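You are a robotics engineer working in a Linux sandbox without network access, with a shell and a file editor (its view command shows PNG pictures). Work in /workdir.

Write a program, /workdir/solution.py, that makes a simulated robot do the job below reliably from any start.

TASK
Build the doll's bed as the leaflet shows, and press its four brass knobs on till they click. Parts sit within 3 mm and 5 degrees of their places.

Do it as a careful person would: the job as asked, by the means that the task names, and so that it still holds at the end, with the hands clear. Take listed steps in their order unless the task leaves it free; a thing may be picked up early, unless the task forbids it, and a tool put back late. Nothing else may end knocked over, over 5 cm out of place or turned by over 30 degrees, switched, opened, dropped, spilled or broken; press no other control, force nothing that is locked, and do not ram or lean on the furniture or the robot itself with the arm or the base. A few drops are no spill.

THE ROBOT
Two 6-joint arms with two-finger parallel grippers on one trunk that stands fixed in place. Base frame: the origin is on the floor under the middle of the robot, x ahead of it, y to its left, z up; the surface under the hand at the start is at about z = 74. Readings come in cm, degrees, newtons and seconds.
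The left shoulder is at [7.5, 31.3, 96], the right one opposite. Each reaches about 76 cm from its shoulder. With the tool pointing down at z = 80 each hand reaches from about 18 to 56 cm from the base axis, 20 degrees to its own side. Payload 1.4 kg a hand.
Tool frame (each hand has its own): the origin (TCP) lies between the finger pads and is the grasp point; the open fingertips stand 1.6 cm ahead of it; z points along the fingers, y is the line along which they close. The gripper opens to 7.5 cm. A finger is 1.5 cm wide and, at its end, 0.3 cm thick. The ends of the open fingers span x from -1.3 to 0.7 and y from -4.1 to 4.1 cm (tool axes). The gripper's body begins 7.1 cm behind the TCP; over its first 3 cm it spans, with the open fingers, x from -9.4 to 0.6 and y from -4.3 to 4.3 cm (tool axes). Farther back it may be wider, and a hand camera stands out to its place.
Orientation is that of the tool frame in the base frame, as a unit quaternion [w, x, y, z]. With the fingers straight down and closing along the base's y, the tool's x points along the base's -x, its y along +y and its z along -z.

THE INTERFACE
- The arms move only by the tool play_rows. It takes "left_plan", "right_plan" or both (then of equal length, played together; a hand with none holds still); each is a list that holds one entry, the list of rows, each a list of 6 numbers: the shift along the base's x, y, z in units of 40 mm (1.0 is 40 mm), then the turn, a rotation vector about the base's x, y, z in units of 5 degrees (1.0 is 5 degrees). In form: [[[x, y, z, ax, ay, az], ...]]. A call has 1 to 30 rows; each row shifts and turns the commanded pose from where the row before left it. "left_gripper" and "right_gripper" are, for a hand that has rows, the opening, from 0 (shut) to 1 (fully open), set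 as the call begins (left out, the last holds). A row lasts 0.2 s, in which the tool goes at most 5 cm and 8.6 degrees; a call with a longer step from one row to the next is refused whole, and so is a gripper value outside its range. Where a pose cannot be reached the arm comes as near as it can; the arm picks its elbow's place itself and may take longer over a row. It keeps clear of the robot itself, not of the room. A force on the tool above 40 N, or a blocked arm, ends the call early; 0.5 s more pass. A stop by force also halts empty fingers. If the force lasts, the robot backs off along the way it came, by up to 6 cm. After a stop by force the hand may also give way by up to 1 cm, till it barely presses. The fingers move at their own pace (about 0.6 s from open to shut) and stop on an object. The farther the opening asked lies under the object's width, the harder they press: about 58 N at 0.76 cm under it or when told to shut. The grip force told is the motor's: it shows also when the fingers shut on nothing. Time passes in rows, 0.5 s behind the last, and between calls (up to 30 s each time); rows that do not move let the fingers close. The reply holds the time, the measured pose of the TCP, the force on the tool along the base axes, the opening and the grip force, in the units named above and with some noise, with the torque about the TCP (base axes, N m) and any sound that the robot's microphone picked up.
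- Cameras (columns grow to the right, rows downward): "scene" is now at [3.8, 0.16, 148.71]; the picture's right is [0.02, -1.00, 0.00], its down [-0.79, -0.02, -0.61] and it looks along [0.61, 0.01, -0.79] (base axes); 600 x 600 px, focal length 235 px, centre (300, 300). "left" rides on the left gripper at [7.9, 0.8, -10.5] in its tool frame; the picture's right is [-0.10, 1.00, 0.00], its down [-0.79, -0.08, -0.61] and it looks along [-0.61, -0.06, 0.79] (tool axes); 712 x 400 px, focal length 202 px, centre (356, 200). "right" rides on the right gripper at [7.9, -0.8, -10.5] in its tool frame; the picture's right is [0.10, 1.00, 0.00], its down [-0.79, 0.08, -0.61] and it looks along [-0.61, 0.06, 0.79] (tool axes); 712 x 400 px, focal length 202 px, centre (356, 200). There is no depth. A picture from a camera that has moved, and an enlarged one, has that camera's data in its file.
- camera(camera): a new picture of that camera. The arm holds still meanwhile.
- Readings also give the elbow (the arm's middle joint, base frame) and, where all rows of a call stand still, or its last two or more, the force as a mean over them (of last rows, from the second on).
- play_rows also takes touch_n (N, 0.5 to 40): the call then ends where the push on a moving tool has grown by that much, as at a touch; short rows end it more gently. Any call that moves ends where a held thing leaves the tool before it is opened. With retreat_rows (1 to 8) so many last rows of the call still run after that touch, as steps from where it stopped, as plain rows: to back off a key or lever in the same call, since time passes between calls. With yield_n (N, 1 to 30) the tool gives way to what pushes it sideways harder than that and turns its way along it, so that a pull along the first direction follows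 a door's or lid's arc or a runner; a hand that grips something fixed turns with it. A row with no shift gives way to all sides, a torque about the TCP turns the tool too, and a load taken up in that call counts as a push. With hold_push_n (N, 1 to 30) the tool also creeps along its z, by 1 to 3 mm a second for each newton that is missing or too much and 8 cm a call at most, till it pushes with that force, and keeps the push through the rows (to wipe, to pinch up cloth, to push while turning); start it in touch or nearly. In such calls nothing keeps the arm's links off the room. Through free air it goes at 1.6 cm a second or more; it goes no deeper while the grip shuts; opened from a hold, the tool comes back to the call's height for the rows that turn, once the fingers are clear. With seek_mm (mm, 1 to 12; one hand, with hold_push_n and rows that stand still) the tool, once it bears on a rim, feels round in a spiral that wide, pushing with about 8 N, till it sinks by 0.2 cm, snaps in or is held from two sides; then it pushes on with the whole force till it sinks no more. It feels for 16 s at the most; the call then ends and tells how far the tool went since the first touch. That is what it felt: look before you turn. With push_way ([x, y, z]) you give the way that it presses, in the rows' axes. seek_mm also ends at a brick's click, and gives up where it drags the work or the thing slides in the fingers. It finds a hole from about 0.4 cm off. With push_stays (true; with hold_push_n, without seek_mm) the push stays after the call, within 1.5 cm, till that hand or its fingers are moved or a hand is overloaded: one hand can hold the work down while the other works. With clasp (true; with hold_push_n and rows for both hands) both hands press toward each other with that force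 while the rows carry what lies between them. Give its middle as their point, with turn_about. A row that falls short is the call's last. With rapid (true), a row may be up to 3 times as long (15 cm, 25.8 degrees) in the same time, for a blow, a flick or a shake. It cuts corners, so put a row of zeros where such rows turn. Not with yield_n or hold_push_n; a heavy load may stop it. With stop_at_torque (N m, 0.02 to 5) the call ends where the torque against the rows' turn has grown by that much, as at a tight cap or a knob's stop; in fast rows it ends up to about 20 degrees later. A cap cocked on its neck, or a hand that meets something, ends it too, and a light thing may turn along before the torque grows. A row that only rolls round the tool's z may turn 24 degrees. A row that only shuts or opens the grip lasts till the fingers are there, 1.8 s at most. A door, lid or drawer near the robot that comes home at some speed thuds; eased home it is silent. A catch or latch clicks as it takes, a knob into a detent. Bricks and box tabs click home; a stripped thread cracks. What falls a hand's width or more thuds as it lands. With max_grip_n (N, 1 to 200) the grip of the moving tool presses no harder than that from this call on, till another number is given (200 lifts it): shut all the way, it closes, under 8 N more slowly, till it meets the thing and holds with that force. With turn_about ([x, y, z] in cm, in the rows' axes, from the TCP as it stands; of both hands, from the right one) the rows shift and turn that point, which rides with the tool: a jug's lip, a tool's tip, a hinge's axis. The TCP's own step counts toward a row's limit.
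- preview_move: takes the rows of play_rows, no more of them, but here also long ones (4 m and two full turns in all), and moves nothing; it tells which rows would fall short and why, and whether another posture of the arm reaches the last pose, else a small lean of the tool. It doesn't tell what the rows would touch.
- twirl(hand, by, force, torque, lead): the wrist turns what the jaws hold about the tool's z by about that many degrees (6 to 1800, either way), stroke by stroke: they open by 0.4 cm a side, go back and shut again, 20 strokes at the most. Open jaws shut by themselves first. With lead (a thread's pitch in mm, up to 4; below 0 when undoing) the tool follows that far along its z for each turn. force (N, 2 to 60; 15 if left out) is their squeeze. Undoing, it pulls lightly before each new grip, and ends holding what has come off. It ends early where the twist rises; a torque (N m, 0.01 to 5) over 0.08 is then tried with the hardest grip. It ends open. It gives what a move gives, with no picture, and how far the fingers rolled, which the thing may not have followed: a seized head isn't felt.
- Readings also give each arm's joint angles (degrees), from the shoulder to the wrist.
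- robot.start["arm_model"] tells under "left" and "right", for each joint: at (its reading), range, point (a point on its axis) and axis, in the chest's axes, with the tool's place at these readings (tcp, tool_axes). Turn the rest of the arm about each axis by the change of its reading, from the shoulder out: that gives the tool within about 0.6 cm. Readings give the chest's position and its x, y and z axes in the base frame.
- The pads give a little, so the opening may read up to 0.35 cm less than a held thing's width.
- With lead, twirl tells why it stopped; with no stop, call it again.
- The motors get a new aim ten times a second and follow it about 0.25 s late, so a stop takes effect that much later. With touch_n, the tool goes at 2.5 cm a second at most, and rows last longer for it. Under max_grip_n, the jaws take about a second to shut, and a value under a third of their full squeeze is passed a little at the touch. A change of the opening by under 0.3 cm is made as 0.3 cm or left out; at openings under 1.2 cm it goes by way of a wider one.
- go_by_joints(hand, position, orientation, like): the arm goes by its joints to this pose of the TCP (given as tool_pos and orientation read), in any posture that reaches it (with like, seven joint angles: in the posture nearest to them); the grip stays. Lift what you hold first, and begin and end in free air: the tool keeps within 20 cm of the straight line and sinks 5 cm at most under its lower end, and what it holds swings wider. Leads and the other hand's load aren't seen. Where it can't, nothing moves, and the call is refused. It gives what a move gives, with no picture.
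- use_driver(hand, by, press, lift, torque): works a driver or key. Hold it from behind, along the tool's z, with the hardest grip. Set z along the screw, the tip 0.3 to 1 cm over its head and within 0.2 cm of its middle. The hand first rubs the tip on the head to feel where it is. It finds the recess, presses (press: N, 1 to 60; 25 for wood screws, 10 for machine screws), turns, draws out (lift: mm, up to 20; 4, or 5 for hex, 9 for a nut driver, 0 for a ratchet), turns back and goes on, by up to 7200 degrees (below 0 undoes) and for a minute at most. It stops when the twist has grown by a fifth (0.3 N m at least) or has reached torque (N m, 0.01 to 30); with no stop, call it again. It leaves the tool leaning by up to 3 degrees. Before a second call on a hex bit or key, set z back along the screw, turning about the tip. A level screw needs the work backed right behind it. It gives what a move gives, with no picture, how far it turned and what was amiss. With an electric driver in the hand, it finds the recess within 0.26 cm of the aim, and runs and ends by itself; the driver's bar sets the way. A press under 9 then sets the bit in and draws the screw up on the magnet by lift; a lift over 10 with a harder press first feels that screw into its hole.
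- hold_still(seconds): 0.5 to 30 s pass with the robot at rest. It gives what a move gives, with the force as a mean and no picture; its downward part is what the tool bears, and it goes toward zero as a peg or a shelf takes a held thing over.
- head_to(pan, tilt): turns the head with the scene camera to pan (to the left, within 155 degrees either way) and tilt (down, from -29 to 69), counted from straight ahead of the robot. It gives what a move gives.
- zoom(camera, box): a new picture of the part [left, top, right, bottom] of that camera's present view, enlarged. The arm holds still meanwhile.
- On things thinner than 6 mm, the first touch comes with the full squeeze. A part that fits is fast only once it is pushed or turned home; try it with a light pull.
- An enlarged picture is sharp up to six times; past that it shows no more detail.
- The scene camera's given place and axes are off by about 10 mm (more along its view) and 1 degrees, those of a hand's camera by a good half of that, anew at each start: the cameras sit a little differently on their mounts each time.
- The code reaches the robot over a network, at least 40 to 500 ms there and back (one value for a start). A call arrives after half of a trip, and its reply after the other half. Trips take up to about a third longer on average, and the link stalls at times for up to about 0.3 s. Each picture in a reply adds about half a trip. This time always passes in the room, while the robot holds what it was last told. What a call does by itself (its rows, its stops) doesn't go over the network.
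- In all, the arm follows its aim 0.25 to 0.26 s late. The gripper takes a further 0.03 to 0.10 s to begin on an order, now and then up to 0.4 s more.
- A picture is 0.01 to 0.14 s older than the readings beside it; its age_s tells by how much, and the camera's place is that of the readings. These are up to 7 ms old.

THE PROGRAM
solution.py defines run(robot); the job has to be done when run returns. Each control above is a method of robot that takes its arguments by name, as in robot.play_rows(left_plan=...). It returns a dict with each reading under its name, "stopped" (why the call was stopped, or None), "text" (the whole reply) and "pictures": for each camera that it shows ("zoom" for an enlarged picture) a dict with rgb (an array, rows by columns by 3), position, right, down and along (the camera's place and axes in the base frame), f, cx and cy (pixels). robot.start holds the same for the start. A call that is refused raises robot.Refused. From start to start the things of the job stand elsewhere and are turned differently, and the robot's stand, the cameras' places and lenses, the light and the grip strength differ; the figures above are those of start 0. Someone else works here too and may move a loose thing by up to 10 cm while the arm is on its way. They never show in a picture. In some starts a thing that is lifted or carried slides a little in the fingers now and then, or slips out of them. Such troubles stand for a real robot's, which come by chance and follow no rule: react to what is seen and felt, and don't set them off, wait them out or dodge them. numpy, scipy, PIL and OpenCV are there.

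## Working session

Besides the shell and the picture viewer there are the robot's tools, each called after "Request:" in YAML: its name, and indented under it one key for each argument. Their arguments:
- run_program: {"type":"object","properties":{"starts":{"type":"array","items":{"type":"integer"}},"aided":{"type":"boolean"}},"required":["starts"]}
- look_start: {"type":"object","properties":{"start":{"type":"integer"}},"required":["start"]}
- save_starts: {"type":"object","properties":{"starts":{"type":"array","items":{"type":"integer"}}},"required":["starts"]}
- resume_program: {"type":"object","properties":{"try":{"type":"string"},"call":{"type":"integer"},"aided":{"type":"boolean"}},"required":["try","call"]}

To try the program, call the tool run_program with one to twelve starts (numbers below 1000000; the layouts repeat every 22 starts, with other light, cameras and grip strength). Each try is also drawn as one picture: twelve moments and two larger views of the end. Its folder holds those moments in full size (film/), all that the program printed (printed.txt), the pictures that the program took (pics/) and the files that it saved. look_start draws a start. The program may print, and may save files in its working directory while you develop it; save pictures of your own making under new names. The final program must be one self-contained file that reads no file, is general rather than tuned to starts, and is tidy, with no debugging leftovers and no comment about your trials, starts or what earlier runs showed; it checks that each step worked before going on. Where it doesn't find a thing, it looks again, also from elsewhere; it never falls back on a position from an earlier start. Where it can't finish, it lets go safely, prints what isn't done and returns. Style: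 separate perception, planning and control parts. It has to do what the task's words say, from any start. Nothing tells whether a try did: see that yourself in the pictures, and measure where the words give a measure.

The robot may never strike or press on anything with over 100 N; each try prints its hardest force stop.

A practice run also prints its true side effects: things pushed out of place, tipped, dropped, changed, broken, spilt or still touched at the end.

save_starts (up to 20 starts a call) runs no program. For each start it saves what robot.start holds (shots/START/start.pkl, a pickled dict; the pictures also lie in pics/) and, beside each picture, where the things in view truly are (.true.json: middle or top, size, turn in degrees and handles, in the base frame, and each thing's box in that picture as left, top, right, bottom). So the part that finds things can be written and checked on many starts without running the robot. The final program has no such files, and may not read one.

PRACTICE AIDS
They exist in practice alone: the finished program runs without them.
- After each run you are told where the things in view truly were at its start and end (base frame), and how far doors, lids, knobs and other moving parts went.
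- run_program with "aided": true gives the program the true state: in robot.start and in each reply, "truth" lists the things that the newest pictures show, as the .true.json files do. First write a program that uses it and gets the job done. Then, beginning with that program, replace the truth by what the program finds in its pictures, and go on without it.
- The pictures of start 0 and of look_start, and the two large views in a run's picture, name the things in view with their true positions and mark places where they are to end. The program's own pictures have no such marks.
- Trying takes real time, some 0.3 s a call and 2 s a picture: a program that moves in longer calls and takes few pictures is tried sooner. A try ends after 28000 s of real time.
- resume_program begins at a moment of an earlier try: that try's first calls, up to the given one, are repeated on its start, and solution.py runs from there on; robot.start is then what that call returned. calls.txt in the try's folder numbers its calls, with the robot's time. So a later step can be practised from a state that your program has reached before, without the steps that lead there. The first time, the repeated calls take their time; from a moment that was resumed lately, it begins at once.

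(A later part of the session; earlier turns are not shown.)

```bash
cd /workdir && sed -n 1,117p src/b_models.py; sed -n 20,128p src/f_grasps.py
```

```text
# ======================================================================================
# Models of the parts (x along a part, z up, origin under its middle) and of the bed
# ======================================================================================

BOARD_HALF, BOARD_THICK, BOARD_RIM = np.array([18.0, 44.0]), 0.9, 0.4
END_SPACING, RAIL_X, RAIL_Z = 27.0, 5.8, 4.43
BAR_BOTTOM, NOTCH_FLOOR, BAR_TOP, PANEL_Z = 3.38, 5.85, 7.35, 7.45
SLAT_PITCH, SLAT_Z, TOOTH, SLOT_FLOOR = 4.8, 6.28, 2.66, 2.4
PEG_X, PEG_HEIGHT, KNOB_MIDDLE = 8.55, 0.7, 1.7
KNOB_BULK = np.array([0, 0, -0.3])
HOLDER_FLOOR, ARCH_HALF = 0.6, 6.7
POST_TOP = {"tall": 16.56, "short": 12.56}
PANELS = {"tall panel": (8.9, 11.1, 3.95), "short panel": (4.9, 6.08, 1.45)}  # shoulder, top, heart's tip


def ring(radius, z, normal, sides=16):
    points = lathe([(radius, z)], sides)
    return [(points[k - 1], points[k], normal) for k in range(sides)]


def end_solid(top):
    notch_in, notch_out = RAIL_X - 0.68, RAIL_X + 0.68
    half = [box(8.0, 9.6, -1.1, 1.1, 1.0, top),
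            box(7.4, 8.0, 0.37, 1.1, 1.0, top),
            box(7.4, 8.0, -1.1, -0.37, 1.0, top),
            box(7.4, 8.0, -0.37, 0.37, 1.0, PANEL_Z),
            prism([(-2.6, 0), (2.6, 0), (2.6, 0.45), (1.1, 1), (-1.1, 1), (-2.6, 0.45)], 0, 7.4, 9.6),
            prism([(notch_out, NOTCH_FLOOR), (7.4, NOTCH_FLOOR), (7.4, BAR_TOP), (notch_out + 0.15, BAR_TOP),
                   (notch_out, BAR_TOP - 0.15)], 1, -0.6, 0.6),
            lathe([(0.3, top), (0.3, top + 0.55), (0.19, top + PEG_HEIGHT)], 16) + (PEG_X, 0, 0)]
    side = [(notch_in, NOTCH_FLOOR), (notch_in, BAR_TOP - 0.15), (notch_in - 0.15, BAR_TOP)]
    bar = [box(-7.4, 7.4, -0.6, 0.6, BAR_BOTTOM, NOTCH_FLOOR),
           prism(side + [(-x, z) for x, z in side], 1, -0.6, 0.6)]
    bulk = mirrored([box(7.4, 9.6, -1.1, 1.1, 0, top), half[4], half[6]])
    return Solid(mirrored(half) + bar, bulk=bulk + [box(-7.4, 7.4, -0.6, 0.6, BAR_BOTTOM, BAR_TOP)])


def rail_solid():
    def tooth(x0, x1, bevel):
        return prism([(x0, 2.4), (x1, 2.4), (x1, 2.85), (x1 - bevel, 3), (x0 + 0.15, 3), (x0, 2.85)],
                     1, -0.6, 0.6)

    half = [box(14.18, 15.2, -0.6, 0.6, 0, 1.5), tooth(1.07, SLAT_PITCH - 1.07, 0.15),
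            tooth(SLAT_PITCH + 1.07, 2 * SLAT_PITCH - 1.07, 0.15), tooth(2 * SLAT_PITCH + 1.07, 15.2, 0)]
    return Solid(mirrored(half) + [box(-12.82, 12.82, -0.6, 0.6, 0, 1.5),
                                   box(-15.2, 15.2, -0.6, 0.6, 1.5, 2.4)])


def slat_solid():
    boss = [(-4.92, 0), (4.92, 0), (5.12, 0.3), (5.12, 0.6), (-5.12, 0.6), (-5.12, 0.3)]
    return Solid([box(-7, 7, -1, 1, 0.6, 1.5), prism(boss, 1, -1, 1)])


def panel_solid(shoulder, top, heart_tip):
    arch = [(ARCH_HALF * np.cos(a), shoulder + (top - shoulder) * np.sin(a))
            for a in np.linspace(0, np.pi, 17)]
    plate = [(-7.7, 0), (7.7, 0), (7.9, 0.25), (7.9, shoulder), (-7.9, shoulder), (-7.9, 0.25)]
    lobe = [(0, 0)] + [(0.72 + 0.85 * np.cos(a), 2.13 + 0.85 * np.sin(a))
                       for a in np.radians(np.linspace(-41, 148, 9))]
    heart = [((sx * a[0], 0.302 * sy, heart_tip + a[1]), (sx * b[0], 0.302 * sy, heart_tip + b[1]),
              (0, sy, 0)) for a, b in zip(lobe, lobe[1:]) for sx in (-1, 1) for sy in (-1, 1)]
    pieces = [prism(plate, 1, -0.3, 0.3), prism(arch, 1, -0.3, 0.3)]
    steps = [box(-x, x, -0.3, 0.3, low, high) for (x, low), (_, high) in zip(arch[:8:2], arch[2::2])]
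    return Solid(pieces, heart, bulk=pieces[:1] + steps)


def knob_solid():
    """The knob has its origin in the middle of the ball and its hole toward -z."""
    base = [(0.95, 0), (0.95, 0.4), (0.7, 0.7)]
    ball = [(0.7, 0.7), (1.1, 1.3), (1.1, 2.1), (0.8, 2.6), (0.02, 2.8)]
    return Solid([lathe(profile, 32) - (0, 0, KNOB_MIDDLE) for profile in (base, ball)],
                 ring(0.33, -KNOB_MIDDLE, -EZ) + ring(0.803, 2.603 - KNOB_MIDDLE, EZ, 32), sharp=60)


def board_solid():
    """The board has its origin in the middle of the felt."""
    (x, y), (a, b) = BOARD_HALF, BOARD_HALF - BOARD_RIM
    felt = [(-a, -b, 0), (a, -b, 0), (a, b, 0), (-a, b, 0)]
    return Solid([box(-x, x, -y, y, -BOARD_THICK, 0)],
                 [(felt[k - 1], felt[k], (0, 0, 1)) for k in range(4)], spacing=0.25)


def holder_solid():
    return Solid(mirrored([box(-5, 5, 2.9, 4.5, 0.6, 2.8)], 1)
                 + [box(-5, 5, -2.1, 2.1, 0.6, 2.8), box(-5, 5, -4.5, 4.5, 0, 0.6)])


SOLIDS = {"tall end": end_solid(POST_TOP["tall"]), "short end": end_solid(POST_TOP["short"]),
          "rail": rail_solid(), "slat": slat_solid(), "knob": knob_solid(),
          **{kind: panel_solid(*heights) for kind, heights in PANELS.items()},
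          "holder": holder_solid(), "board": board_solid(),
          "felt": Solid([prism(box(-1, 1, -1, 1, 0, 0)[::2, :2] * (BOARD_HALF - BOARD_RIM), 2, -0.05, 0)],
                        spacing=0.25)}

BARS = ("slat", "rail")
COUNTS = {"tall end": 1, "short end": 1, "tall panel": 1, "short panel": 1, "slat": 5, "rail": 2, "knob": 4}

# The ways in which a part can lie, as turns about its own x axis, the usual one first.
ROLLS = {"end": (0, 90), "panel": (0, 90), "slat": (0, 90, -90, 180), "rail": (0, 90, -90),
         "knob": (90, 0, 162), "holder": (0,)}


def family(kind):
    return kind.split()[-1]


def nearest_roll(kind, pose):
    return max(ROLLS[family(kind)], key=lambda roll: pose.R[2] @ rot(EX, roll)[2])


def resting(kind, R, x, y, floor):
    """The pose in which a part with these axes rests on a floor, its middle over (x, y)."""
    solid = SOLIDS[kind]
    middle = R @ solid.centre
    return Pose((x - middle[0], y - middle[1], floor - (solid.corners @ R[2]).min()), R)
    return rot(EZ, yaw) @ rot(EY, 180 - lean)


def pinch(point, R, pad=(-0.3, 0, 0.5)):
    """The tool pose that brings a spot between the pads to a point."""
    return Pose(point - R @ pad, R)


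def bar_grasps(section, alongs, leans, foot, reach, yaws=(0,)):
    """Grasps from above on a bar along x; the fingers end `foot` over its underside."""
    y0, y1, z0 = section
    for along, lean, yaw in itertools.product(alongs, leans, yaws):
        tool = pinch(np.array([along, (y0 + y1) / 2, 0]), leaning(lean, yaw), (-0.2, 0, 0.9))
        z, front, back = FINGER_CUTS[:3, :3].T
        lowest = tool(np.c_[np.r_[front, back], np.zeros(6), np.r_[z, z]])[:, 2].min()
        yield Grasp(tool.shifted(EZ * (z0 + foot - lowest)), y1 - y0, (lean / 45) ** 2 + (along / reach) ** 2)


def knob_grasps(pad, cost):
    """Grasps across a knob's ball from all round, `pad` ahead of the tool's origin."""
    return [Grasp(pinch(np.zeros(3), leaning(lean), (-0.1, 0, pad)), 2.2, cost + 0.3 * (lean / 90) ** 2)
            for lean in range(-180, 180, 15)]


def grasps_of(kind, roll=0, foot=None):
    """The grasps on a part; for slats and rails, those from the side that lies on top."""
    solid, leans = SOLIDS[kind], (-30, -15, 0, 15, 30, 42)
    if kind in BARS:
        lying = Pose(R=rot(EX, roll))
        corners = lying(solid.corners)
        section = corners[:, 1].min(), corners[:, 1].max(), corners[:, 2].min()
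        alongs = (0, -2, 2, -3.6, 3.6) if kind == "slat" else (0, -2.4, 2.4, -5, 5, -7.2, 7.2)
        foot = foot or (0.8 if np.ptp(corners[:, 2]) > 1.8 else 0.35)
        upright = bar_grasps(section, alongs, leans, foot, solid.high[0] / 2, (0, 180) if roll % 180 else (0,))
        return [Grasp(lying.inv @ grasp.local, grasp.width, grasp.cost) for grasp in upright]
    if kind == "knob":
        return knob_grasps(1.0, 0)
    if family(kind) == "panel":
        shoulder, top, _ = PANELS[kind]
        return [Grasp(pinch(np.array([x, 0, shoulder + (top - shoulder) * np.sqrt(1 - (x / ARCH_HALF) ** 2) - 1.0]),
                            leaning(lean)), 0.6, (lean / 60) ** 2 + (x / 6) ** 2)
                for x in (0, -2, 2, -4, 4) for lean in (-45, -30, -15, 0, 15, 30, 42, 52, 62, 72, 82)]
    post = np.array([-8.5, 0, POST_TOP[kind.split()[0]] - 1.4])
    return [*bar_grasps((-0.6, 0.6, BAR_BOTTOM), (0, 2.5), leans, 1.4, 6),
            *(Grasp(pinch(post, leaning(lean, yaw)), 2.2, 1 + (lean / 45) ** 2)
              for yaw in (0, 90, 180, 270) for lean in (-60, -45, -30, -15, 0, 15, 30, 45, 60))]


def rough_grasps(kind, roll):
    """Grasps askew or shallow, for parts that lie too far off or too close to something for a square one."""
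    grasps = []
    if kind == "knob":
        grasps += knob_grasps(1.3, 2)
        for twist, half, lean, pad in itertools.product(range(30, 151, 30), (0, 180), (-15, 0, 15, 30), (1.05, 1.3)):
            tool = pinch(KNOB_BULK / 2, leaning(90) @ rot(EZ, twist + half) @ rot(EY, -lean), (-0.1, 0, pad))
            grasps.append(Grasp(tool, 2.8, 3 + (lean / 45) ** 2 + 8 * (pad - 1.05), tool, 3.2))
    elif kind in BARS:
        grasps += [Grasp(grasp.local, grasp.width, 2 + 3 * grasp.cost)
                   for grasp in grasps_of(kind, roll, BOARD_THICK + 0.25)]
        up = rot(EX, roll)[2]
        for grasp, (twist, slant) in itertools.product(grasps_of(kind, roll), (
                (0, 10), (0, -10), (0, 20), (0, -20), (20, 0), (-20, 0), (35, 0), (-35, 0), (35, 10), (-35, 10),
                (35, -10), (-35, -10))):
            tool = grasp.local.turned(rot(up, twist) @ rot(EX, slant), grasp.local((-0.2, 0, 0.9)))
            span = grasp.width + abs(twist) / 14
            grasps.append(Grasp(grasp.local, grasp.width, grasp.cost + 1 + abs(twist) / 12 + abs(slant) / 6,
                                tool.shifted(up * abs(slant) * span * 0.006), span))
    return grasps


def pressing_grasps():
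    """Deep grasps on an upright knob; at a slight lean the push goes through the wrist."""
    return [Grasp(pinch(np.zeros(3), leaning(lean), (-0.3, 0, 0.5)), 2.2, ((lean - 10) / 12) ** 2)
            for lean in (0, 5, 10, 15, 20, 27, 35)]


def shunting_grasps(hitch):
    """Sets of grasps about the top of a rail's tooth, the most useful set first.

    The fingertips stand beside the rail near the hitch to push across, and in the slats' slots to push along.
    """
    leans, teeth = (-30, -15, 0, 15, 30, 42), np.array([-0.5, 0.5]) * SLAT_PITCH
    for share in (3, 1) if hitch and hitch.axis else ():
        upright = bar_grasps((-0.6, 0.6, SLOT_FLOOR), [share * teeth[hitch.joint]], leans, -0.4, 9, (0, 180))
        yield [Grasp(grasp.local.turned(rot(EX, slant), EZ * SLOT_FLOOR), grasp.width + abs(slant) / 80,
                     grasp.cost + abs(slant) / 12) for grasp in upright for slant in (0, -10, 10, -20, 20)]
    yield list(bar_grasps((-TOOTH / 2, TOOTH / 2, SLOT_FLOOR), teeth, leans[:-1], 0.2, 9, (90, 270)))


def flat_on_pads(local):
    """The nearest pose, in the tool frame, in which a plate lies flat between the pads."""
    normal = local.R[:, 1] * np.sign(local.R[1, 1])
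    R = swing(normal, EY)
    return Pose(R @ local.p * (1, 0, 1), R @ local.R)


def symmetries(kind):
    """Turns under which a part looks the same, each with a cost; the tall end best keeps its facing."""
    return [(Pose(R=rot(EZ, yaw)), 4.0 * (kind == "tall end" and yaw > 0))
            for yaw in range(0, 360, 15 if kind == "knob" else 180)]


def nearest_twin(kind, pose, to):
    """The pose among a part's symmetric ones that is turned least from another."""
    if kind == "knob":
        return Pose(pose.p, swing(to.R[:, 2], pose.R[:, 2]) @ to.R)
    return min((pose @ turn for turn, _ in symmetries(kind)), key=lambda twin: twin.gap_to(to)[1])
```

```bash
cd /workdir && grep -n "PRESS (" -B6 -A32 runs/035_start89/log.txt | sed -n 1,130p | cut -c1-230
```

```text
946- 833 1325.1    mv r 4 d [-0.03 -1.56 -5.43  6.98 -0.03 -0.04] e [-0.04 -0.41  0.23 -0.68 -0.06 -0.14]
947- 837 1325.1     FIT#142 v4 q0.89 | bed 0.01,0.1 | knob 0.10,1.9 q0.90/346 (54.62,8.99,93.24 y33.4 t1.0) | tool 0.02,0.1 | tool 0.07,0.1 | T(46.14,8.64,74.90 y2.4 t0.0) S[-0.2  -0.09] -0.2  1.3s
948- 837 1325.1    CONFIRM True far knob of the tall end (54.62,8.99,93.24 y2.4 t1.0) slot (54.68,9.00,93.16 y2.4 t0.0) T[54.5, 8.4, 92.9] y-157.0 t0 d[-0.13 -0.6  -0.04]
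949- 837 1325.1 ---- press far knob of the tall end
950- 838 1334.4  mv r 20 d [-45.1  -75.51  15.81  61.7   -9.01  -1.5 ] e [-0.7  -0.12 -0.45  0.06 -0.31 -0.6 ]
951- 839 1335.4  anchor r [ 0.07 -0.01  0.04 -0.04  0.14  0.1 ]
952: 839 1335.4  PRESS (54.62,8.99,93.24 y2.4 t1.0) left lean 35
953- 840 1341.8   mv l 25 d [-31.84  12.5  -18.93  -9.02 -71.2  -97.13] e [-0.26  0.3  -0.01 -1.22 -0.22 -0.1 ]
954- 844 1341.8   FIT#143 v4 q0.90 | bed 0.03,0.1 | tool 0.19,0.2 | tool 0.46,1.0 | T(46.13,8.63,74.90 y2.4 t0.0) S[-0.19 -0.04] 0.0  0.8s
955- 844 1341.8   room 5.00 1.40
956- 845 1347.1   mv l 6 d [  0.31  -1.55  13.31 -10.9    0.15   0.05] e [-0.04 -0.37  0.2   0.12  0.25  0.02]
957- 845 1347.1   steer [-0.1  0.3  1.2 -0.  -0.   0.  -0.1  0.3  1.3]
958- 846 1348.6    mv l 1 d [ 0.    0.27  0.   -0.32 -0.35  0.  ] e [ 0.05 -0.26  0.02 -0.26 -0.02 -0.  ]
959- 847 1350.0    mv l 1 d [0.   0.28 0.   0.   0.22 0.61] e [-0.08 -0.11 -0.01 -0.   -0.25 -0.22]
960- 847 1350.0   steered 2 [0.7 0.3 0.3 0.1 0.1 0.  0.7 0.3 0.3]
961- 847 1350.0   steer [0.7 0.3 0.3 0.1 0.1 0.  0.7 0.3 0.3]
962- 848 1351.5    mv l 1 d [ 0.    0.    0.    0.31  0.   -0.23] e [ 0.07 -0.01 -0.02 -0.25  0.1   0.03]
963- 849 1352.9    mv l 1 d [0.   0.   0.   0.26 0.   0.  ] e [-0.03 -0.04  0.02  0.36 -0.04 -0.01]
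964- 850 1354.4    mv l 1 d [ 0.35  0.    0.   -0.29  1.01 -0.59] e [-0.11 -0.    0.03 -0.06 -0.05  0.01]
965- 850 1354.4   steered 3 [-0.1  0.4  0.3  0.1 -0.1  0.   0.1  0.4  0.5]
966- 851 1356.2   grip 0.00 -> 2.06
967- 852 1357.6    newtons 0
968- 852 1357.6    bear lead [ 0.05  4.92  3.28  6.96  2.08 -0.24] dq [-0.09  0.28  0.14  0.54  0.44  0.  ] F [1.0, 0.0, 13.1] None
969- 853 1361.2    newtons 15
970- 853 1361.2    bear lead [-0.    5.73  3.59  8.37  2.32 -0.86] dq [-0.03  0.3   0.38  0.26  0.58  0.61] F [2.1, -1.4, 18.4] None
971- 854 1364.9    newtons 19
972- 854 1364.9    bear lead [ 0.    7.27  4.4  10.57  2.94 -0.69] dq [-0.03  0.44  0.69  0.36  0.75  0.39] F [-1.7, 2.0, 20.7] None
973- 855 1368.5    newtons 22
974- 855 1368.5    bear lead [ 0.01  8.14  5.13 12.41  3.38 -0.94] dq [-0.04  0.83  0.8   0.26  0.89  0.6 ] F [1.9, -1.6, 26.0] None
975- 856 1370.5     !! play_rows stopped in row 6 (left hand): the arm was blocked (hand on something outside); the commanded pose is now the measured one stopped in row 6 (left hand): the arm was blocked (hand on something outsid
976- 856 1370.5    newtons 24.50
977- 856 1370.5    bear lead [0. 0. 0. 0. 0. 0.] dq [-0.11  0.09  0.28 -0.23  0.23  0.24] F [-0.2, 0.8, 5.1] stopped in row 6 (left hand): the arm was blocked (hand on something outside); the commanded pose is now the measured one
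978- 857 1371.5    anchor l [-0.   -0.1  -0.13 -0.02 -0.17 -0.02]
979- 857 1371.5   bear lead [-0.03 -0.18 -0.1  -0.02  0.13 -0.06] dq [-0.11 -0.01  0.16 -0.24  0.06  0.22] F [-4.8, 3.2, 0.2]
980- 858 1372.8   grip 4.20 -> 4.24
981- 859 1374.8   mv l 4 d [ 0.08  0.64 -9.7   9.03  0.02  0.05] e [ 0.04  0.34 -0.19 -0.11 -0.03  0.12]
982- 859 1374.8  PRESSED 0
983- 863 1374.8  FIT#144 v4 q0.90 | bed 0.02,0.0 | tool 0.13,0.2 | tool 0.14,0.2 | T(46.17,8.63,74.90 y2.3 t0.0) S[-0.17 -0.06] 0.0  1.0s
984- 863 1374.8 ---- press far knob of the tall end
985: 863 1374.8  PRESS (54.71,8.97,93.25 y3.0 t0.6) left lean 34
986- 864 1379.2   mv l 1 d [ 0.1   1.33 -5.16  4.55  0.18 -0.74] e [-0.07  0.28 -1.35 -0.18 -0.08 -0.11]
987- 868 1379.2   FIT#145 v4 q0.90 | bed 0.03,0.0 | tool 0.04,0.1 | tool 0.04,0.0 | T(46.18,8.63,74.90 y2.3 t0.0) S[-0.18 -0.06] 0.0  0.9s
988- 868 1379.2   room 5.00 1.40
989- 869 1384.6   mv l 6 d [ -0.02  -1.72  14.79 -11.72  -0.     0.03] e [-0.06  0.13 -0.61  0.5   0.01 -0.05]
990- 869 1384.6   steer [0.5 0.5 0.7 0.2 0.2 0.  0.5 0.5 0.7]
991- 869 1384.6   steer [0.5 0.5 0.7 0.2 0.2 0.  0.5 0.5 0.7]
992- 870 1386.1    mv l 1 d [0.   0.19 0.   0.   0.   0.74] e [-0.09  0.13 -0.05  0.04 -0.05 -0.41]
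993- 871 1387.6    mv l 1 d [-0.15  0.    0.    0.   -0.83  0.  ] e [ 0.09 -0.01 -0.01 -0.    0.16 -0.11]
994- 871 1387.6   steered 2 [ 0.  -0.1 -0.2 -0.   0.2 -0.  -0.1 -0.1 -0.4]
995- 872 1388.8   grip 0.00 -> 2.10
996- 873 1390.2    newtons 0
997- 873 1390.2    bear lead [ 0.    4.89  3.3   6.72  2.11 -0.34] dq [-0.04  0.3   0.12  0.42  0.53  0.07] F [-2.1, 0.9, 10.6] None
998- 874 1394.1    newtons 15
999- 874 1394.1    bear lead [ 0.12  5.59  3.68  7.96  2.78 -0.49] dq [-0.15  0.41  0.28  0.27  0.27  0.19] F [-4.9, 3.2, 15.0] None
1000- 875 1397.9    newtons 19
1001- 875 1397.9    bear lead [ 0.13  7.17  4.56 10.13  3.5  -0.77] dq [-0.17  0.52  0.51  0.29  0.38  0.41] F [-4.0, 2.8, 21.1] None
1002- 876 1401.8    newtons 22
1003- 876 1401.8    bear lead [ 0.07  7.92  5.08 11.83  4.06 -0.8 ] dq [-0.1   1.03  0.82  0.25  0.43  0.39] F [-1.3, -0.3, 24.4] None
1004- 877 1405.0     !! play_rows stopped in row 12 (left hand): the arm was blocked (hand on something outside); the commanded pose is now the measured one stopped in row 12 (left hand): the arm was blocked (hand on something out
1005- 877 1405.0    newtons 24.50
1006- 877 1405.0    bear lead [0. 0. 0. 0. 0. 0.] dq [-0.07  0.19  0.28 -0.23 -0.05  0.17] F [-1.1, 0.0, 4.0] stopped in row 12 (left hand): the arm was blocked (hand on something outside); the commanded pose is now the measured o
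1007- 878 1406.0    anchor l [-0.07 -0.08 -0.08 -0.05 -0.11 -0.06]
1008- 878 1406.0   bear lead [ 0.04 -0.22 -0.11  0.01  0.07 -0.  ] dq [-0.14  0.1   0.2  -0.29 -0.16  0.11] F [-5.5, 3.3, 1.2]
1009- 879 1407.3   grip 4.20 -> 4.20
1010- 880 1409.4   mv l 4 d [  0.06   0.84 -10.04   9.19   0.03   0.05] e [ 0.04 -0.39  0.65 -0.64 -0.04  0.08]
1011- 880 1409.4  PRESSED 0
1012- 884 1409.4  FIT#146 v4 q0.90 | bed 0.05,0.0 | tool 0.06,0.1 | tool 0.07,0.1 | T(46.23,8.60,74.90 y2.5 t0.0) S[-0.31 -0.04] -0.0  0.9s
1013- 884 1409.4 ---- press far knob of the tall end
1014: 884 1409.4  PRESS (54.73,8.96,93.25 y3.5 t0.5) left lean 34
1015- 885 1414.0   mv l 1 d [ 0.22  0.73 -3.93  3.38  0.56 -0.9 ] e [-0.05 -0.43 -0.05 -0.27 -0.15  0.1 ]
1016- 889 1414.0   FIT#147 v4 q0.90 | bed 0.03,0.0 | tool 0.09,0.1 | tool 0.05,0.0 | T(46.23,8.61,74.90 y2.5 t0.0) S[-0.32 -0.05] -0.0  0.9s
1017- 889 1414.0   room 5.00 1.40
1018- 890 1419.5   mv l 6 d [  0.08  -1.1   13.6  -11.68   0.12  -0.16] e [-0.16 -0.08  0.08  0.11  0.24  0.02]
1019- 890 1419.5   steer [-0.6  1.   0.4 -0.2  0.3  0.  -0.7  1.   0.5]
1020- 890 1419.5   steer [-0.6  1.   0.4 -0.2  0.3  0.  -0.7  1.   0.5]
1021- 891 1421.1    mv l 1 d [ 0.    0.    0.    0.   -0.81 -0.68] e [-0.12  0.05 -0.07  0.09  0.14  0.1 ]
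1022- 892 1422.5    mv l 1 d [ 0.22  0.    0.    0.    0.   -0.68] e [-0.08  0.   -0.02 -0.02  0.09  0.08]
1023- 892 1422.5   steered 2 [-0.4  0.5  0.4 -0.1  0.3  0.  -0.1  0.5  0.3]
1024- 893 1423.8   grip 0.00 -> 2.04
1025- 894 1425.2    newtons 0
1026- 894 1425.2    bear lead [-0.01  4.99  3.19  6.85  2.04 -0.23] dq [-0.02  0.22  0.22  0.4   0.52  0.02] F [6.6, -2.1, 15.6] None
1027- 895 1429.1    newtons 15
1028- 895 1429.1    bear lead [-0.05  6.01  3.24  8.15  2.42  0.18] dq [ 0.01  0.02  0.71  0.2   0.54 -0.41] F [2.3, -1.3, 16.4] None
1029- 896 1433.0    newtons 19
1030- 896 1433.0    bear lead [ 0.04  7.77  3.58 10.76  3.33  0.13] dq [-0.07 -0.05  1.48 -0.18  0.43 -0.4 ] F [2.4, -1.2, 21.5] None
1031- 897 1436.6    newtons 22
1032- 897 1436.6    bear lead [-0.05  8.83  4.3  12.49  3.81  0.09] dq [ 0.02  0.14  1.59 -0.24  0.55 -0.4 ] F [3.3, -1.1, 26.5] None
1033- 898 1439.0     !! play_rows stopped in row 8 (left hand): the arm was blocked (hand on something outside); the commanded pose is now the measured one stopped in row 8 (left hand): the arm was blocked (hand on something outsi
1034- 898 1439.0    newtons 24.50
1035- 898 1439.0    bear lead [0. 0. 0. 0. 0. 0.] dq [ 0.04 -0.4   1.11 -0.8  -0.01 -0.3 ] F [-0.8, -0.3, 3.6] stopped in row 8 (left hand): the arm was blocked (hand on something outside); the commanded pose is now the measured o
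1036- 899 1440.0    anchor l [-0.01 -0.09 -0.11  0.   -0.16 -0.03]
1037- 899 1440.0   bear lead [-0.02 -0.19 -0.1  -0.02  0.11 -0.05] dq [ 0.03 -0.49  0.99 -0.8  -0.17 -0.32] F [-5.1, 3.7, -1.0]
1038- 900 1441.3   grip 4.20 -> 4.22
1039- 901 1443.5   mv l 4 d [ 0.07  0.76 -9.9   9.12  0.03  0.05] e [ 0.13  0.07  0.   -0.21 -0.05  0.12]
1040- 901 1443.5  PRESSED 0
1041- 905 1443.5  FIT#148 v4 q0.90 | bed 0.06,0.2 | tool 0.07,0.1 | tool 0.04,0.0 | T(46.25,8.62,74.90 y2.1 t0.0) S[-0.17 -0.14] 0.1  0.9s
1042- 905 1443.5 ---- press far knob of the tall end
1043: 905 1443.5  PRESS (54.80,8.96,93.25 y3.1 t0.4) left lean 35
1044- 906 1448.1   mv l 1 d [-0.04  0.95 -4.15  3.27  1.06  1.75] e [-0.03 -0.32  0.04 -0.34 -0.14 -0.33]
1045- 910 1448.1   FIT#149 v4 q0.90 | bed 0.03,0.0 | tool 0.11,0.2 | tool 0.03,0.0 | T(46.26,8.63,74.90 y2.1 t0.0) S[-0.17 -0.13] 0.1  0.9s
1046- 910 1448.1   room 5.00 1.40
1047- 911 1453.5   mv l 6 d [ -0.11  -1.11  13.38 -11.6    0.19   0.35] e [ 0.03  0.02  0.27 -0.07  0.29  0.04]
1048- 911 1453.5   steer [-0.9  0.  -0.5 -0.2 -0.  -0.  -0.9  0.  -0.5]
1049- 911 1453.5   steer [-0.9  0.  -0.5 -0.2 -0.  -0.  -0.9  0.  -0.5]
1050- 912 1455.0    mv l 1 d [ 0.   -0.19  0.    0.   -0.31 -0.81] e [-0.05  0.18  0.    0.   -0.19  0.13]
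1051- 913 1456.5    mv l 1 d [ 0.   -0.17  0.    0.    0.   -0.26] e [ 0.01  0.07 -0.   -0.01  0.02 -0.06]
1052- 913 1456.5   steered 2 [-0.5 -0.1 -0.1 -0.1  0.1 -0.  -0.2 -0.1 -0.2]
1053- 914 1457.7   grip 0.00 -> 2.10
1054- 915 1459.1    newtons 0
1055- 915 1459.1    bear lead [-0.1   4.9   3.3   6.86  1.96 -0.2 ] dq [0.06 0.32 0.11 0.52 0.5  0.01] F [-5.5, 3.2, 9.3] None
1056- 916 1463.4    newtons 15
1057- 916 1463.4    bear lead [-0.1   5.63  3.7   8.1   2.47 -0.9 ] dq [0.06 0.42 0.26 0.39 0.37 0.69] F [-2.3, 1.4, 17.3] None
1058- 917 1467.6    newtons 19
1059- 917 1467.6    bear lead [-0.02  7.09  4.65 10.13  3.16 -1.16] dq [-0.02  0.63  0.42  0.62  0.45  0.91] F [-3.5, 1.8, 21.2] None
1060- 918 1471.9    newtons 22
1061- 918 1471.9    bear lead [-0.12  7.69  5.46 11.77  3.27 -1.11] dq [0.08 1.3  0.45 0.67 0.92 0.83] F [-4.2, 2.7, 22.9] None
1062- 919 1473.5     !! play_rows stopped in row 4 (left hand): the arm was blocked (hand on something outside); the commanded pose is now the measured one stopped in row 4 (left hand): the arm was blocked (hand on something outsi
1063- 919 1473.5    newtons 24.50
1064- 919 1473.5    bear lead [0. 0. 0. 0. 0. 0.] dq [ 0.1   0.29 -0.05  0.18  0.4   0.73] F [-0.7, -0.2, 3.4] stopped in row 4 (left hand): the arm was blocked (hand on something outside); the commanded pose is now the measured o
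1065- 920 1474.6    anchor l [-0.04 -0.06 -0.1  -0.04 -0.17 -0.02]
1066- 920 1474.6   bear lead [ 0.01 -0.21 -0.12  0.04  0.13 -0.05] dq [ 0.06  0.23 -0.16  0.14  0.22  0.71] F [-6.4, 3.4, -0.1]
1067- 921 1475.9   grip 4.20 -> 4.20
1068- 922 1478.2   mv l 4 d [ 0.04  0.77 -9.93  9.13  0.04  0.06] e [-0.09  0.28 -0.54  0.1  -0.04  0.05]
1069- 922 1478.2  PRESSED 0
1070- 926 1478.2  FIT#150 v4 q0.90 | bed 0.07,0.1 | tool 0.04,0.0 | tool 0.04,0.1 | T(46.31,8.55,74.90 y2.5 t0.0) S[-0.4  -0.06] -0.2  0.9s
1071- 926 1478.2 ---- press far knob of the tall end
1072: 926 1478.2  PRESS (54.80,8.95,93.26 y3.5 t0.6) left lean 34
1073- 927 1482.5   mv l 1 d [-0.1   0.82 -4.06  3.41 -0.5  -0.11] e [ 0.03 -0.75  0.94 -0.94  0.02 -0.1 ]
1074- 931 1482.5   FIT#151 v4 q0.91 | bed 0.04,0.0 | tool 0.06,0.1 | tool 0.02,0.0 | T(46.30,8.54,74.90 y2.5 t0.0) S[-0.41 -0.06] -0.2  0.8s
1075- 931 1482.5   room 5.00 1.40
```

```bash
cd /workdir && cat src/e_world.py | sed -n 1,323p
```

```text
# ======================================================================================
# Perception: the model of the world, kept up to date by looks
# ======================================================================================

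class ArmModel:
    """Where one arm, its fingers and its camera truly stand."""

    def __init__(self, drive, picture):
        self.drive, self.side, self.linkage = drive, drive.side, drive.linkage
        self.calibration = Calibration(self.linkage)
        self.tool = Frame(self.linkage.pose(drive.q))
        self.camera = Frame(self.tool.pose.inv @ camera_pose(picture), self.tool)
        self.fingers = {s: Frame(Pose(), self.tool, solid) for s, solid in FINGER_SOLIDS.items()}
        self.links = {k: Frame(Pose(), None, solid) for k, solid in LINK_SCREENS.items()}
        self.bodies = [*self.fingers.values(), *self.links.values(),
                       *(Frame(Pose(), self.fingers[s], solid) for s, solid in FINGER_FEET.items()),
                       Frame(Pose(), self.tool, PALM), Frame(Pose(), self.tool, CAMERA_MOUNT)]
        self.update()

    def update(self):
        self.q, self.opening = self.drive.q, self.drive.reading("width")
        places, axes = self.calibration.chain(self.q)
        self.tool.local = Pose(places[-1], axes[-1])
        for k, link in self.links.items():
            link.local = Pose(places[k], axes[k])
        for side, finger in self.fingers.items():
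            finger.local = Pose((0, side * self.opening / 2, 0))

    def fit_camera(self, pictures):
        """Finds how the camera sits on the hand from the open fingers in its pictures."""
        views = [View(picture, self.camera) for picture in pictures]
        fit = Fit(views, self.fingers.values(), {self.camera: freedom(0.6, 0.4)}, spacing=5)
        fit.search()
        fit.refine((5, 3, 2))


class World:
    """The board, the parts, the arms and the cameras. Places count from the board as first seen."""

    BOARD_LEVEL = 74.9
    WORK_AREA = box(-25, 23, -56, 62, -1, 5)
    BED_ROOM = box(-10, 10, -16, 16, 0, 14)
    POOR, FAIR = 0.35, 0.68

    def __init__(self, link, drives):
        self.link = link
        self.start_pictures = link.readings["pictures"]
        self.arms = [ArmModel(drive, self.start_pictures[drive.side]) for drive in drives]
        self.scene = Frame(camera_pose(self.start_pictures["scene"]))
        cameras = {"scene": self.scene, **{arm.side: arm.camera for arm in self.arms}}
        self.wide = {name: View(self.start_pictures[name], camera) for name, camera in cameras.items()}
        self.board = Frame(Pose(), None, SOLIDS["board"])
        self.bed = Frame(Pose())
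        self.parts, self.holder, self.felt = [], None, {}

    def update(self):
        for arm in self.arms:
            arm.update()

    @property
    def things(self):
        return self.parts + [self.holder] * (self.holder is not None)

    @property
    def screens(self):
        return [body for arm in self.arms for body in arm.bodies]

    def loose(self, kind=None):
        return [part for part in self.parts if part.slot is None and kind in (None, part.kind)]

    def missing(self, kind):
        return COUNTS[kind] - sum(part.kind == kind for part in self.parts)

    def held(self, body):
        return any(body.rides_on(arm.tool) for arm in self.arms)

    def forget(self, part):
        self.parts.remove(part)
        if part.slot:
            part.slot.part = None

    # ---- pictures ---------------------------------------------------------------------

    def _window(self, name, points, most):
        """The part of a camera's picture that holds these points; None where it is most of it."""
        wide = self.wide[name]
        points = points[wide.shows(points, -60)]
        if not len(points):
            return None
        pixels = np.clip(wide.project(points)[0], 0, wide.size)
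        half = max(np.max(np.ptp(pixels, axis=0) / wide.size), 1 / most) * wide.size / 2
        middle = np.clip((pixels.min(0) + pixels.max(0)) / 2, half, wide.size - half)
        return np.r_[middle - half, middle + half] if half[0] < 0.4 * wide.size[0] else None

    def scene_view(self, points):
        return View(self.link.picture("scene", self._window("scene", points, 6)), self.scene)

    def hand_view(self, arm, points=np.zeros((0, 3))):
        self.update()
        return View(self.link.picture(arm.side, self._window(arm.side, points, 3.5)), arm.camera)

    def overview(self, wide):
        """The whole work area, put together from enlargements of the scene camera."""
        strips = [self.board.pose(box(-25, 23, y, y + 43, -1, 5)) for y in (-57, -19, 19)]
        return mosaic([wide] + [self.link.picture("scene", self._window("scene", strip, 6)) for strip in strips],
                      self.scene)

    # ---- finding ----------------------------------------------------------------------

    def first_survey(self):
        """Finds the board, fits the scene camera to it, and finds the parts."""
        wide = self.link.picture("scene")
        green = green_view(wide, self.scene)
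        self.board.local = guess_board(green, self.BOARD_LEVEL)
        free = {self.board: on_table(1.5, 1.5), self.scene: freedom((0, 0, 1.2), 1.0)}
        fit = Fit([green], [Frame(Pose(), self.board, SOLIDS["felt"])], free)
        fit.search()
        fit.refine((4, 3))
        view = self.overview(wide)
        if Fit([view], [self.board], free).refine((8, 5, 3)).quality() < 0.5:
            return False
        self.find_missing(view)
        for end in self.loose("tall end"):
            end.local = nearest_twin(end.kind, end.pose, self.board.pose)
        free = {thing: thing.doubt for thing in self.things}
        Fit([view], self.things + [self.board], {**free, self.scene: freedom(0.3, 0.2)}, self.screens).refine()
        return True

    def survey(self):
        """Checks everything in an overview, and looks for the parts that aren't where they were."""
        view = self.overview(self.link.picture("scene"))
        self._follow_board(view)
        for end in [part for part in self.parts if part.slot and part.family == "end"]:
            self._follow_end(end, view)
        for part in self._strays(self.fit([view], {self.bed: on_table(0.1, 0.3)}), 10):
            self.forget(part)
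        self.find_missing(view, every_way=True)

    def _follow_board(self, view):
        """If the board has slid, so has what lies on it."""
        self.update()
        before = self.board.pose
        fit = Fit([view], [self.board], {self.board: on_table(0.5, 0.7)}, self.things + self.screens)
        fit.search()
        if fit.refine().quality() < 0.5 or max(before.gap_to(self.board.pose)) < 0.2:
            fit.undo()
        for frame in self.things + [self.bed]:
            if frame.parent is None and floor_at(self.board, *frame.pose.p[:2]) == self.BOARD_LEVEL:
                frame.local = self.board.pose @ before.inv @ frame.local

    def _follow_end(self, end, view):
        """Looks for an end of the bed ever farther from where it stood; if it is gone, forgets it."""
        bodies, screens = [part for part in self.parts if part.rides_on(end)], self.things + self.screens
        as_known = Fit([view], bodies, {end: end.doubt}, screens).refine()
        as_known.undo()
        if as_known.seen(end) < 40 or as_known.quality(end) > 0.7:
            return
        for shift, turn in ((0.4, 1.5), (1.5, 5), (4, 12)):
            fit = Fit([view], bodies, {end: on_table(shift, turn)}, screens)
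            fit.search()
            if fit.refine().quality(end) > 0.7:
                return
            fit.undo()
        if as_known.quality(end) < 0.3:
            self.forget(end)

    def _strays(self, fit, points):
        """The loose parts that should show in a fit's views but don't."""
        return [part for part in self.loose()
                if part.parent is None and fit.seen(part) >= points and fit.quality(part) < self.POOR]

    def _finder(self, view):
        if view.camera not in self.felt:
            self.felt[view.camera] = felt_colour(view, self.board)
        return Finder(view, self.board, self.things + self.screens, self.felt[view.camera])

    def find_missing(self, view, every_way=False):
        """Looks through one view for the parts whose places aren't known."""
        self.update()
        finder = self._finder(view)
        if not any(map(self.missing, COUNTS)) and self.holder:
            return
        low, high = self.WORK_AREA[0], self.WORK_AREA[-1]
        places = self.board.pose(np.mgrid[low[0]:high[0]:0.55, low[1]:high[1]:0.55, 0:1].reshape(3, -1).T)
        places = places[view.shows(places, -20)][:, :2]
        for usual in (True, False) if every_way else (True,):
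            for kind in filter(self.missing, COUNTS):
                rolls = ROLLS[family(kind)][:1] if usual else ROLLS[family(kind)][1:2]
                if usual or kind != "knob":
                    self.parts += finder.find(kind, self.missing(kind), places, rolls)
        panels = [part.pose for part in self.loose() if part.family == "panel" and part.pose.tilt < 20]
        if self.holder is None and len(panels) == 2:
            middle = (panels[0].p + panels[1].p) / 2
            self.holder = Part("holder", flat_pose(*middle[:2], self.board.pose.p[2], panels[0].yaw))

    # ---- tracking ---------------------------------------------------------------------

    def _overlay(self, views, things, free, arms, suspects, leeway=1):
        """Searches for each hand, then for each suspect, and refines all together."""
        free = {**free, **{arm.tool: arm.calibration.doubt(arm.q) * leeway for arm in arms}}
        fit = Fit(views, things + [self.board], free, self.things + self.screens)
        for arm in arms:
            fit.search_for(arm.tool, [body for body in fit.bodies if not self.held(body)],
                           [view for view in views if view.camera is arm.camera])
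        starts = [fit.x.copy()]
        for frame in suspects:
            fit.search_for(frame, [thing for thing in things if thing.rides_on(frame)])
            starts.append(fit.x.copy())
        return fit.refine_best(starts, (7, 4, 3))

    def fit(self, views, suspects=None):
        """Fits the model to new views, and teaches the arms' calibrations by it.

        `suspects` are frames that may be off by more than usual. The bed keeps its shape
        unless it is one of them, and a loose thing keeps its place unless it fits well.
        """
        self.update()
        suspects = suspects or {}
        for part in self.parts:
            if part.slot and part.family != "end" and not self.held(part):
                part.place(nearest_twin(part.kind, part.slot.pose, part.pose), part.parent)
        arms = [arm for arm in self.arms if any(view.camera is arm.camera for view in views)]
        things = [thing for thing in self.things if thing in suspects or not self.held(thing) and any(
            view.shows(thing.pose(thing.solid.balls[:, :3])).any() for view in views)]
        free = {thing: thing.doubt for thing in things if thing.slot is None or self.bed in suspects}
        free.update({self.bed: on_table(0.1, 0.3), self.scene: freedom(0.06, 0.04), **suspects})
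        scene, fit = self.scene.local, self._overlay(views, things, free, arms, suspects)
        if arms and fit.quality() < self.FAIR:
            found = fit.x
            fit.undo()
            wider = self._overlay(views, things, free, arms, suspects, leeway=3)
            if wider.quality() > max(fit.quality() + 0.08, 0.55):
                fit = wider
            else:
                fit.set(found)
        if fit.quality() < self.POOR:
            fit.undo()
        else:
            for arm in arms:
                arm.calibration.learn(arm.q, arm.tool.pose, fit.spread(arm.tool))
        for thing in things:
            if thing.slot is None and thing not in suspects and fit.quality(thing) < self.FAIR:
                thing.local = fit.start[thing]
        self.scene.local = scene
        self.update()
        return fit

    def look(self, arm, suspects=None):
        """Fits the model to a hand's picture, and has a survey settle what doesn't fit."""
        view = self.hand_view(arm)
        if self._strays(self.fit([view], suspects), 30):
            self.survey()
        return view

    def study(self, arm, focus, suspects=None):
        """Looks closely at points of the bed: from the hand, the head, and the other hand if it keeps watch."""
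        views = [self.hand_view(arm), self.scene_view(np.vstack([focus, self.bed.pose(self.BED_ROOM)]))]
        for other in self.arms:
            about = (focus[:, None] + box(-1, 1, -1, 1, -1, 1) * (2 if other is arm else 5)).reshape(-1, 3)
            if (self._window(arm.side, about, 3.5) is not None if other is arm
                    else self.wide[other.side].shows(focus, 20).all()):
                views.append(self.hand_view(other, about))
        return self.fit(views, {self.bed: on_table(0.2, 0.6), **(suspects or {})})

    def inspect(self, part, arm):
        """Looks from a hand how a loose part lies; returns whether it is still there."""
        about = part.corners(2.5)
        self.parts.remove(part)
        views = [self.hand_view(arm)]
        self.fit(views)
        views += [self.hand_view(arm, about)] if part.kind == "knob" else []
        finder = self._finder(views[-1])
        as_known, afresh = finder.weigh(part.kind, part.pose), finder.identify(part.kind, part.pose)
        merit, pose = afresh if afresh[0] > as_known[0] + 0.04 * (part.kind != "knob") else as_known
        if merit < 0.5:
            self.find_missing(views[0])
            return False
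        part.local, tilting = pose, on_edge(part.kind, pose, self.board)
        views += [self.scene_view(about)] if tilting else []
        Fit(views, [part], {part: looseness(part.kind, pose, tilting)}, self.things + self.screens, 5).refine((7, 4, 3))
        part.set_loose(part.pose)
        self.parts.append(part)
        return True

    def slippage(self, part, fit):
        """Where a held bar fits badly, looks for it all along its length; returns how far off it was."""
        if fit.quality(part) > 0.77:
            return 0.0
        views, found, rivals = fit.views + [self.scene_view(part.corners(6))], part.local, []
        for along in np.arange(-7, 8) * 0.12 * part.solid.high[0]:
            part.local = found @ Pose(EX * along)
            rival = Fit(views, [part], {part: part.doubt * (2 if along else 0.2)}, self.things + self.screens)
            rival.search(tries=900)
            rivals.append((rival.refine().quality() + 0.06 * (along == 0) - 0.004 * abs(along), part.local))
        part.local = max(rivals, key=first)[1]
        return found.gap_to(part.local)[0]

    def confirm(self, part, slot, arm):
        """Looks whether a part that was let go sits in its slot; if so, it joins the bed."""
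        on_end = part.family in ("panel", "knob")
        part.place(part.pose, slot.supports[0].part if on_end else self.bed)
        part.slot = slot.part = None
        tilt = 6 if part.kind == "knob" else np.degrees(0.7 / part.solid.radius)
        leeway = on_table(0.3, 2) if part.family == "end" else freedom((0.15, 0.15, 0.5), (tilt, tilt, tilt / 3))
        dragged = {support.part: on_table(0.15, 1) for support in slot.supports if part.kind == "rail"}
        fit = self.study(arm, part.corners(), {part: leeway, **dragged})
        quality, stances = fit.quality(part), slot.stances(part.pose)
        if len(stances) > 1 or not slot.holds(part.pose) and part.family != "end":
            rivals = []
            for pose in [part.pose] + stances:
                part.place(pose, part.parent)
                rival = Fit(fit.views, [part], {part: leeway * 0.15}, self.things + self.screens).refine((4, 3))
                rivals.append((rival.quality() + 0.08 * (pose in stances), part.local))
            quality, part.local = max(rivals, key=first)
        if quality < 0.6 or not slot.holds(part.pose):
            part.set_loose(part.pose)
            return False
        part.place(nearest_twin(part.kind, part.pose, slot.pose), part.parent)
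        part.slot, slot.part = slot, part
        part.doubt = on_table(0.1, 0.35) if part.family == "end" else freedom(0.06, np.degrees(0.05 / part.solid.radius))
        return True
```

```bash
cd /workdir && cat dev/b.sh dev/build.sh dev/xl.sh; sed -n 835,842p runs/035_start89/calls.txt | cut -c1-200
```

```text
#!/bin/bash
cd /workdir; rm -f dev/STOP; dev/build.sh dev/state.py dev/harness.py "$@"
#!/bin/bash
# usage: build.sh [extra.py ...]  -> solution.py
cd /workdir; cat src/*.py "$@" > solution.py; python -c "import ast;ast.parse(open('solution.py').read())"; wc -l solution.py
cd /workdir; date; d=$(ls -dt runs/* | head -1); grep -E " X |TRUTH|!!|END" $d/log.txt | cut -c1-${1:-330}
835 1325.8 s zoom
836 1326.4 s zoom
837 1326.8 s zoom
838 1334.4 s play_rows
839 1335.4 s go_by_joints
840 1341.8 s play_rows
841 1342.1 s camera
842 1342.6 s zoom
```

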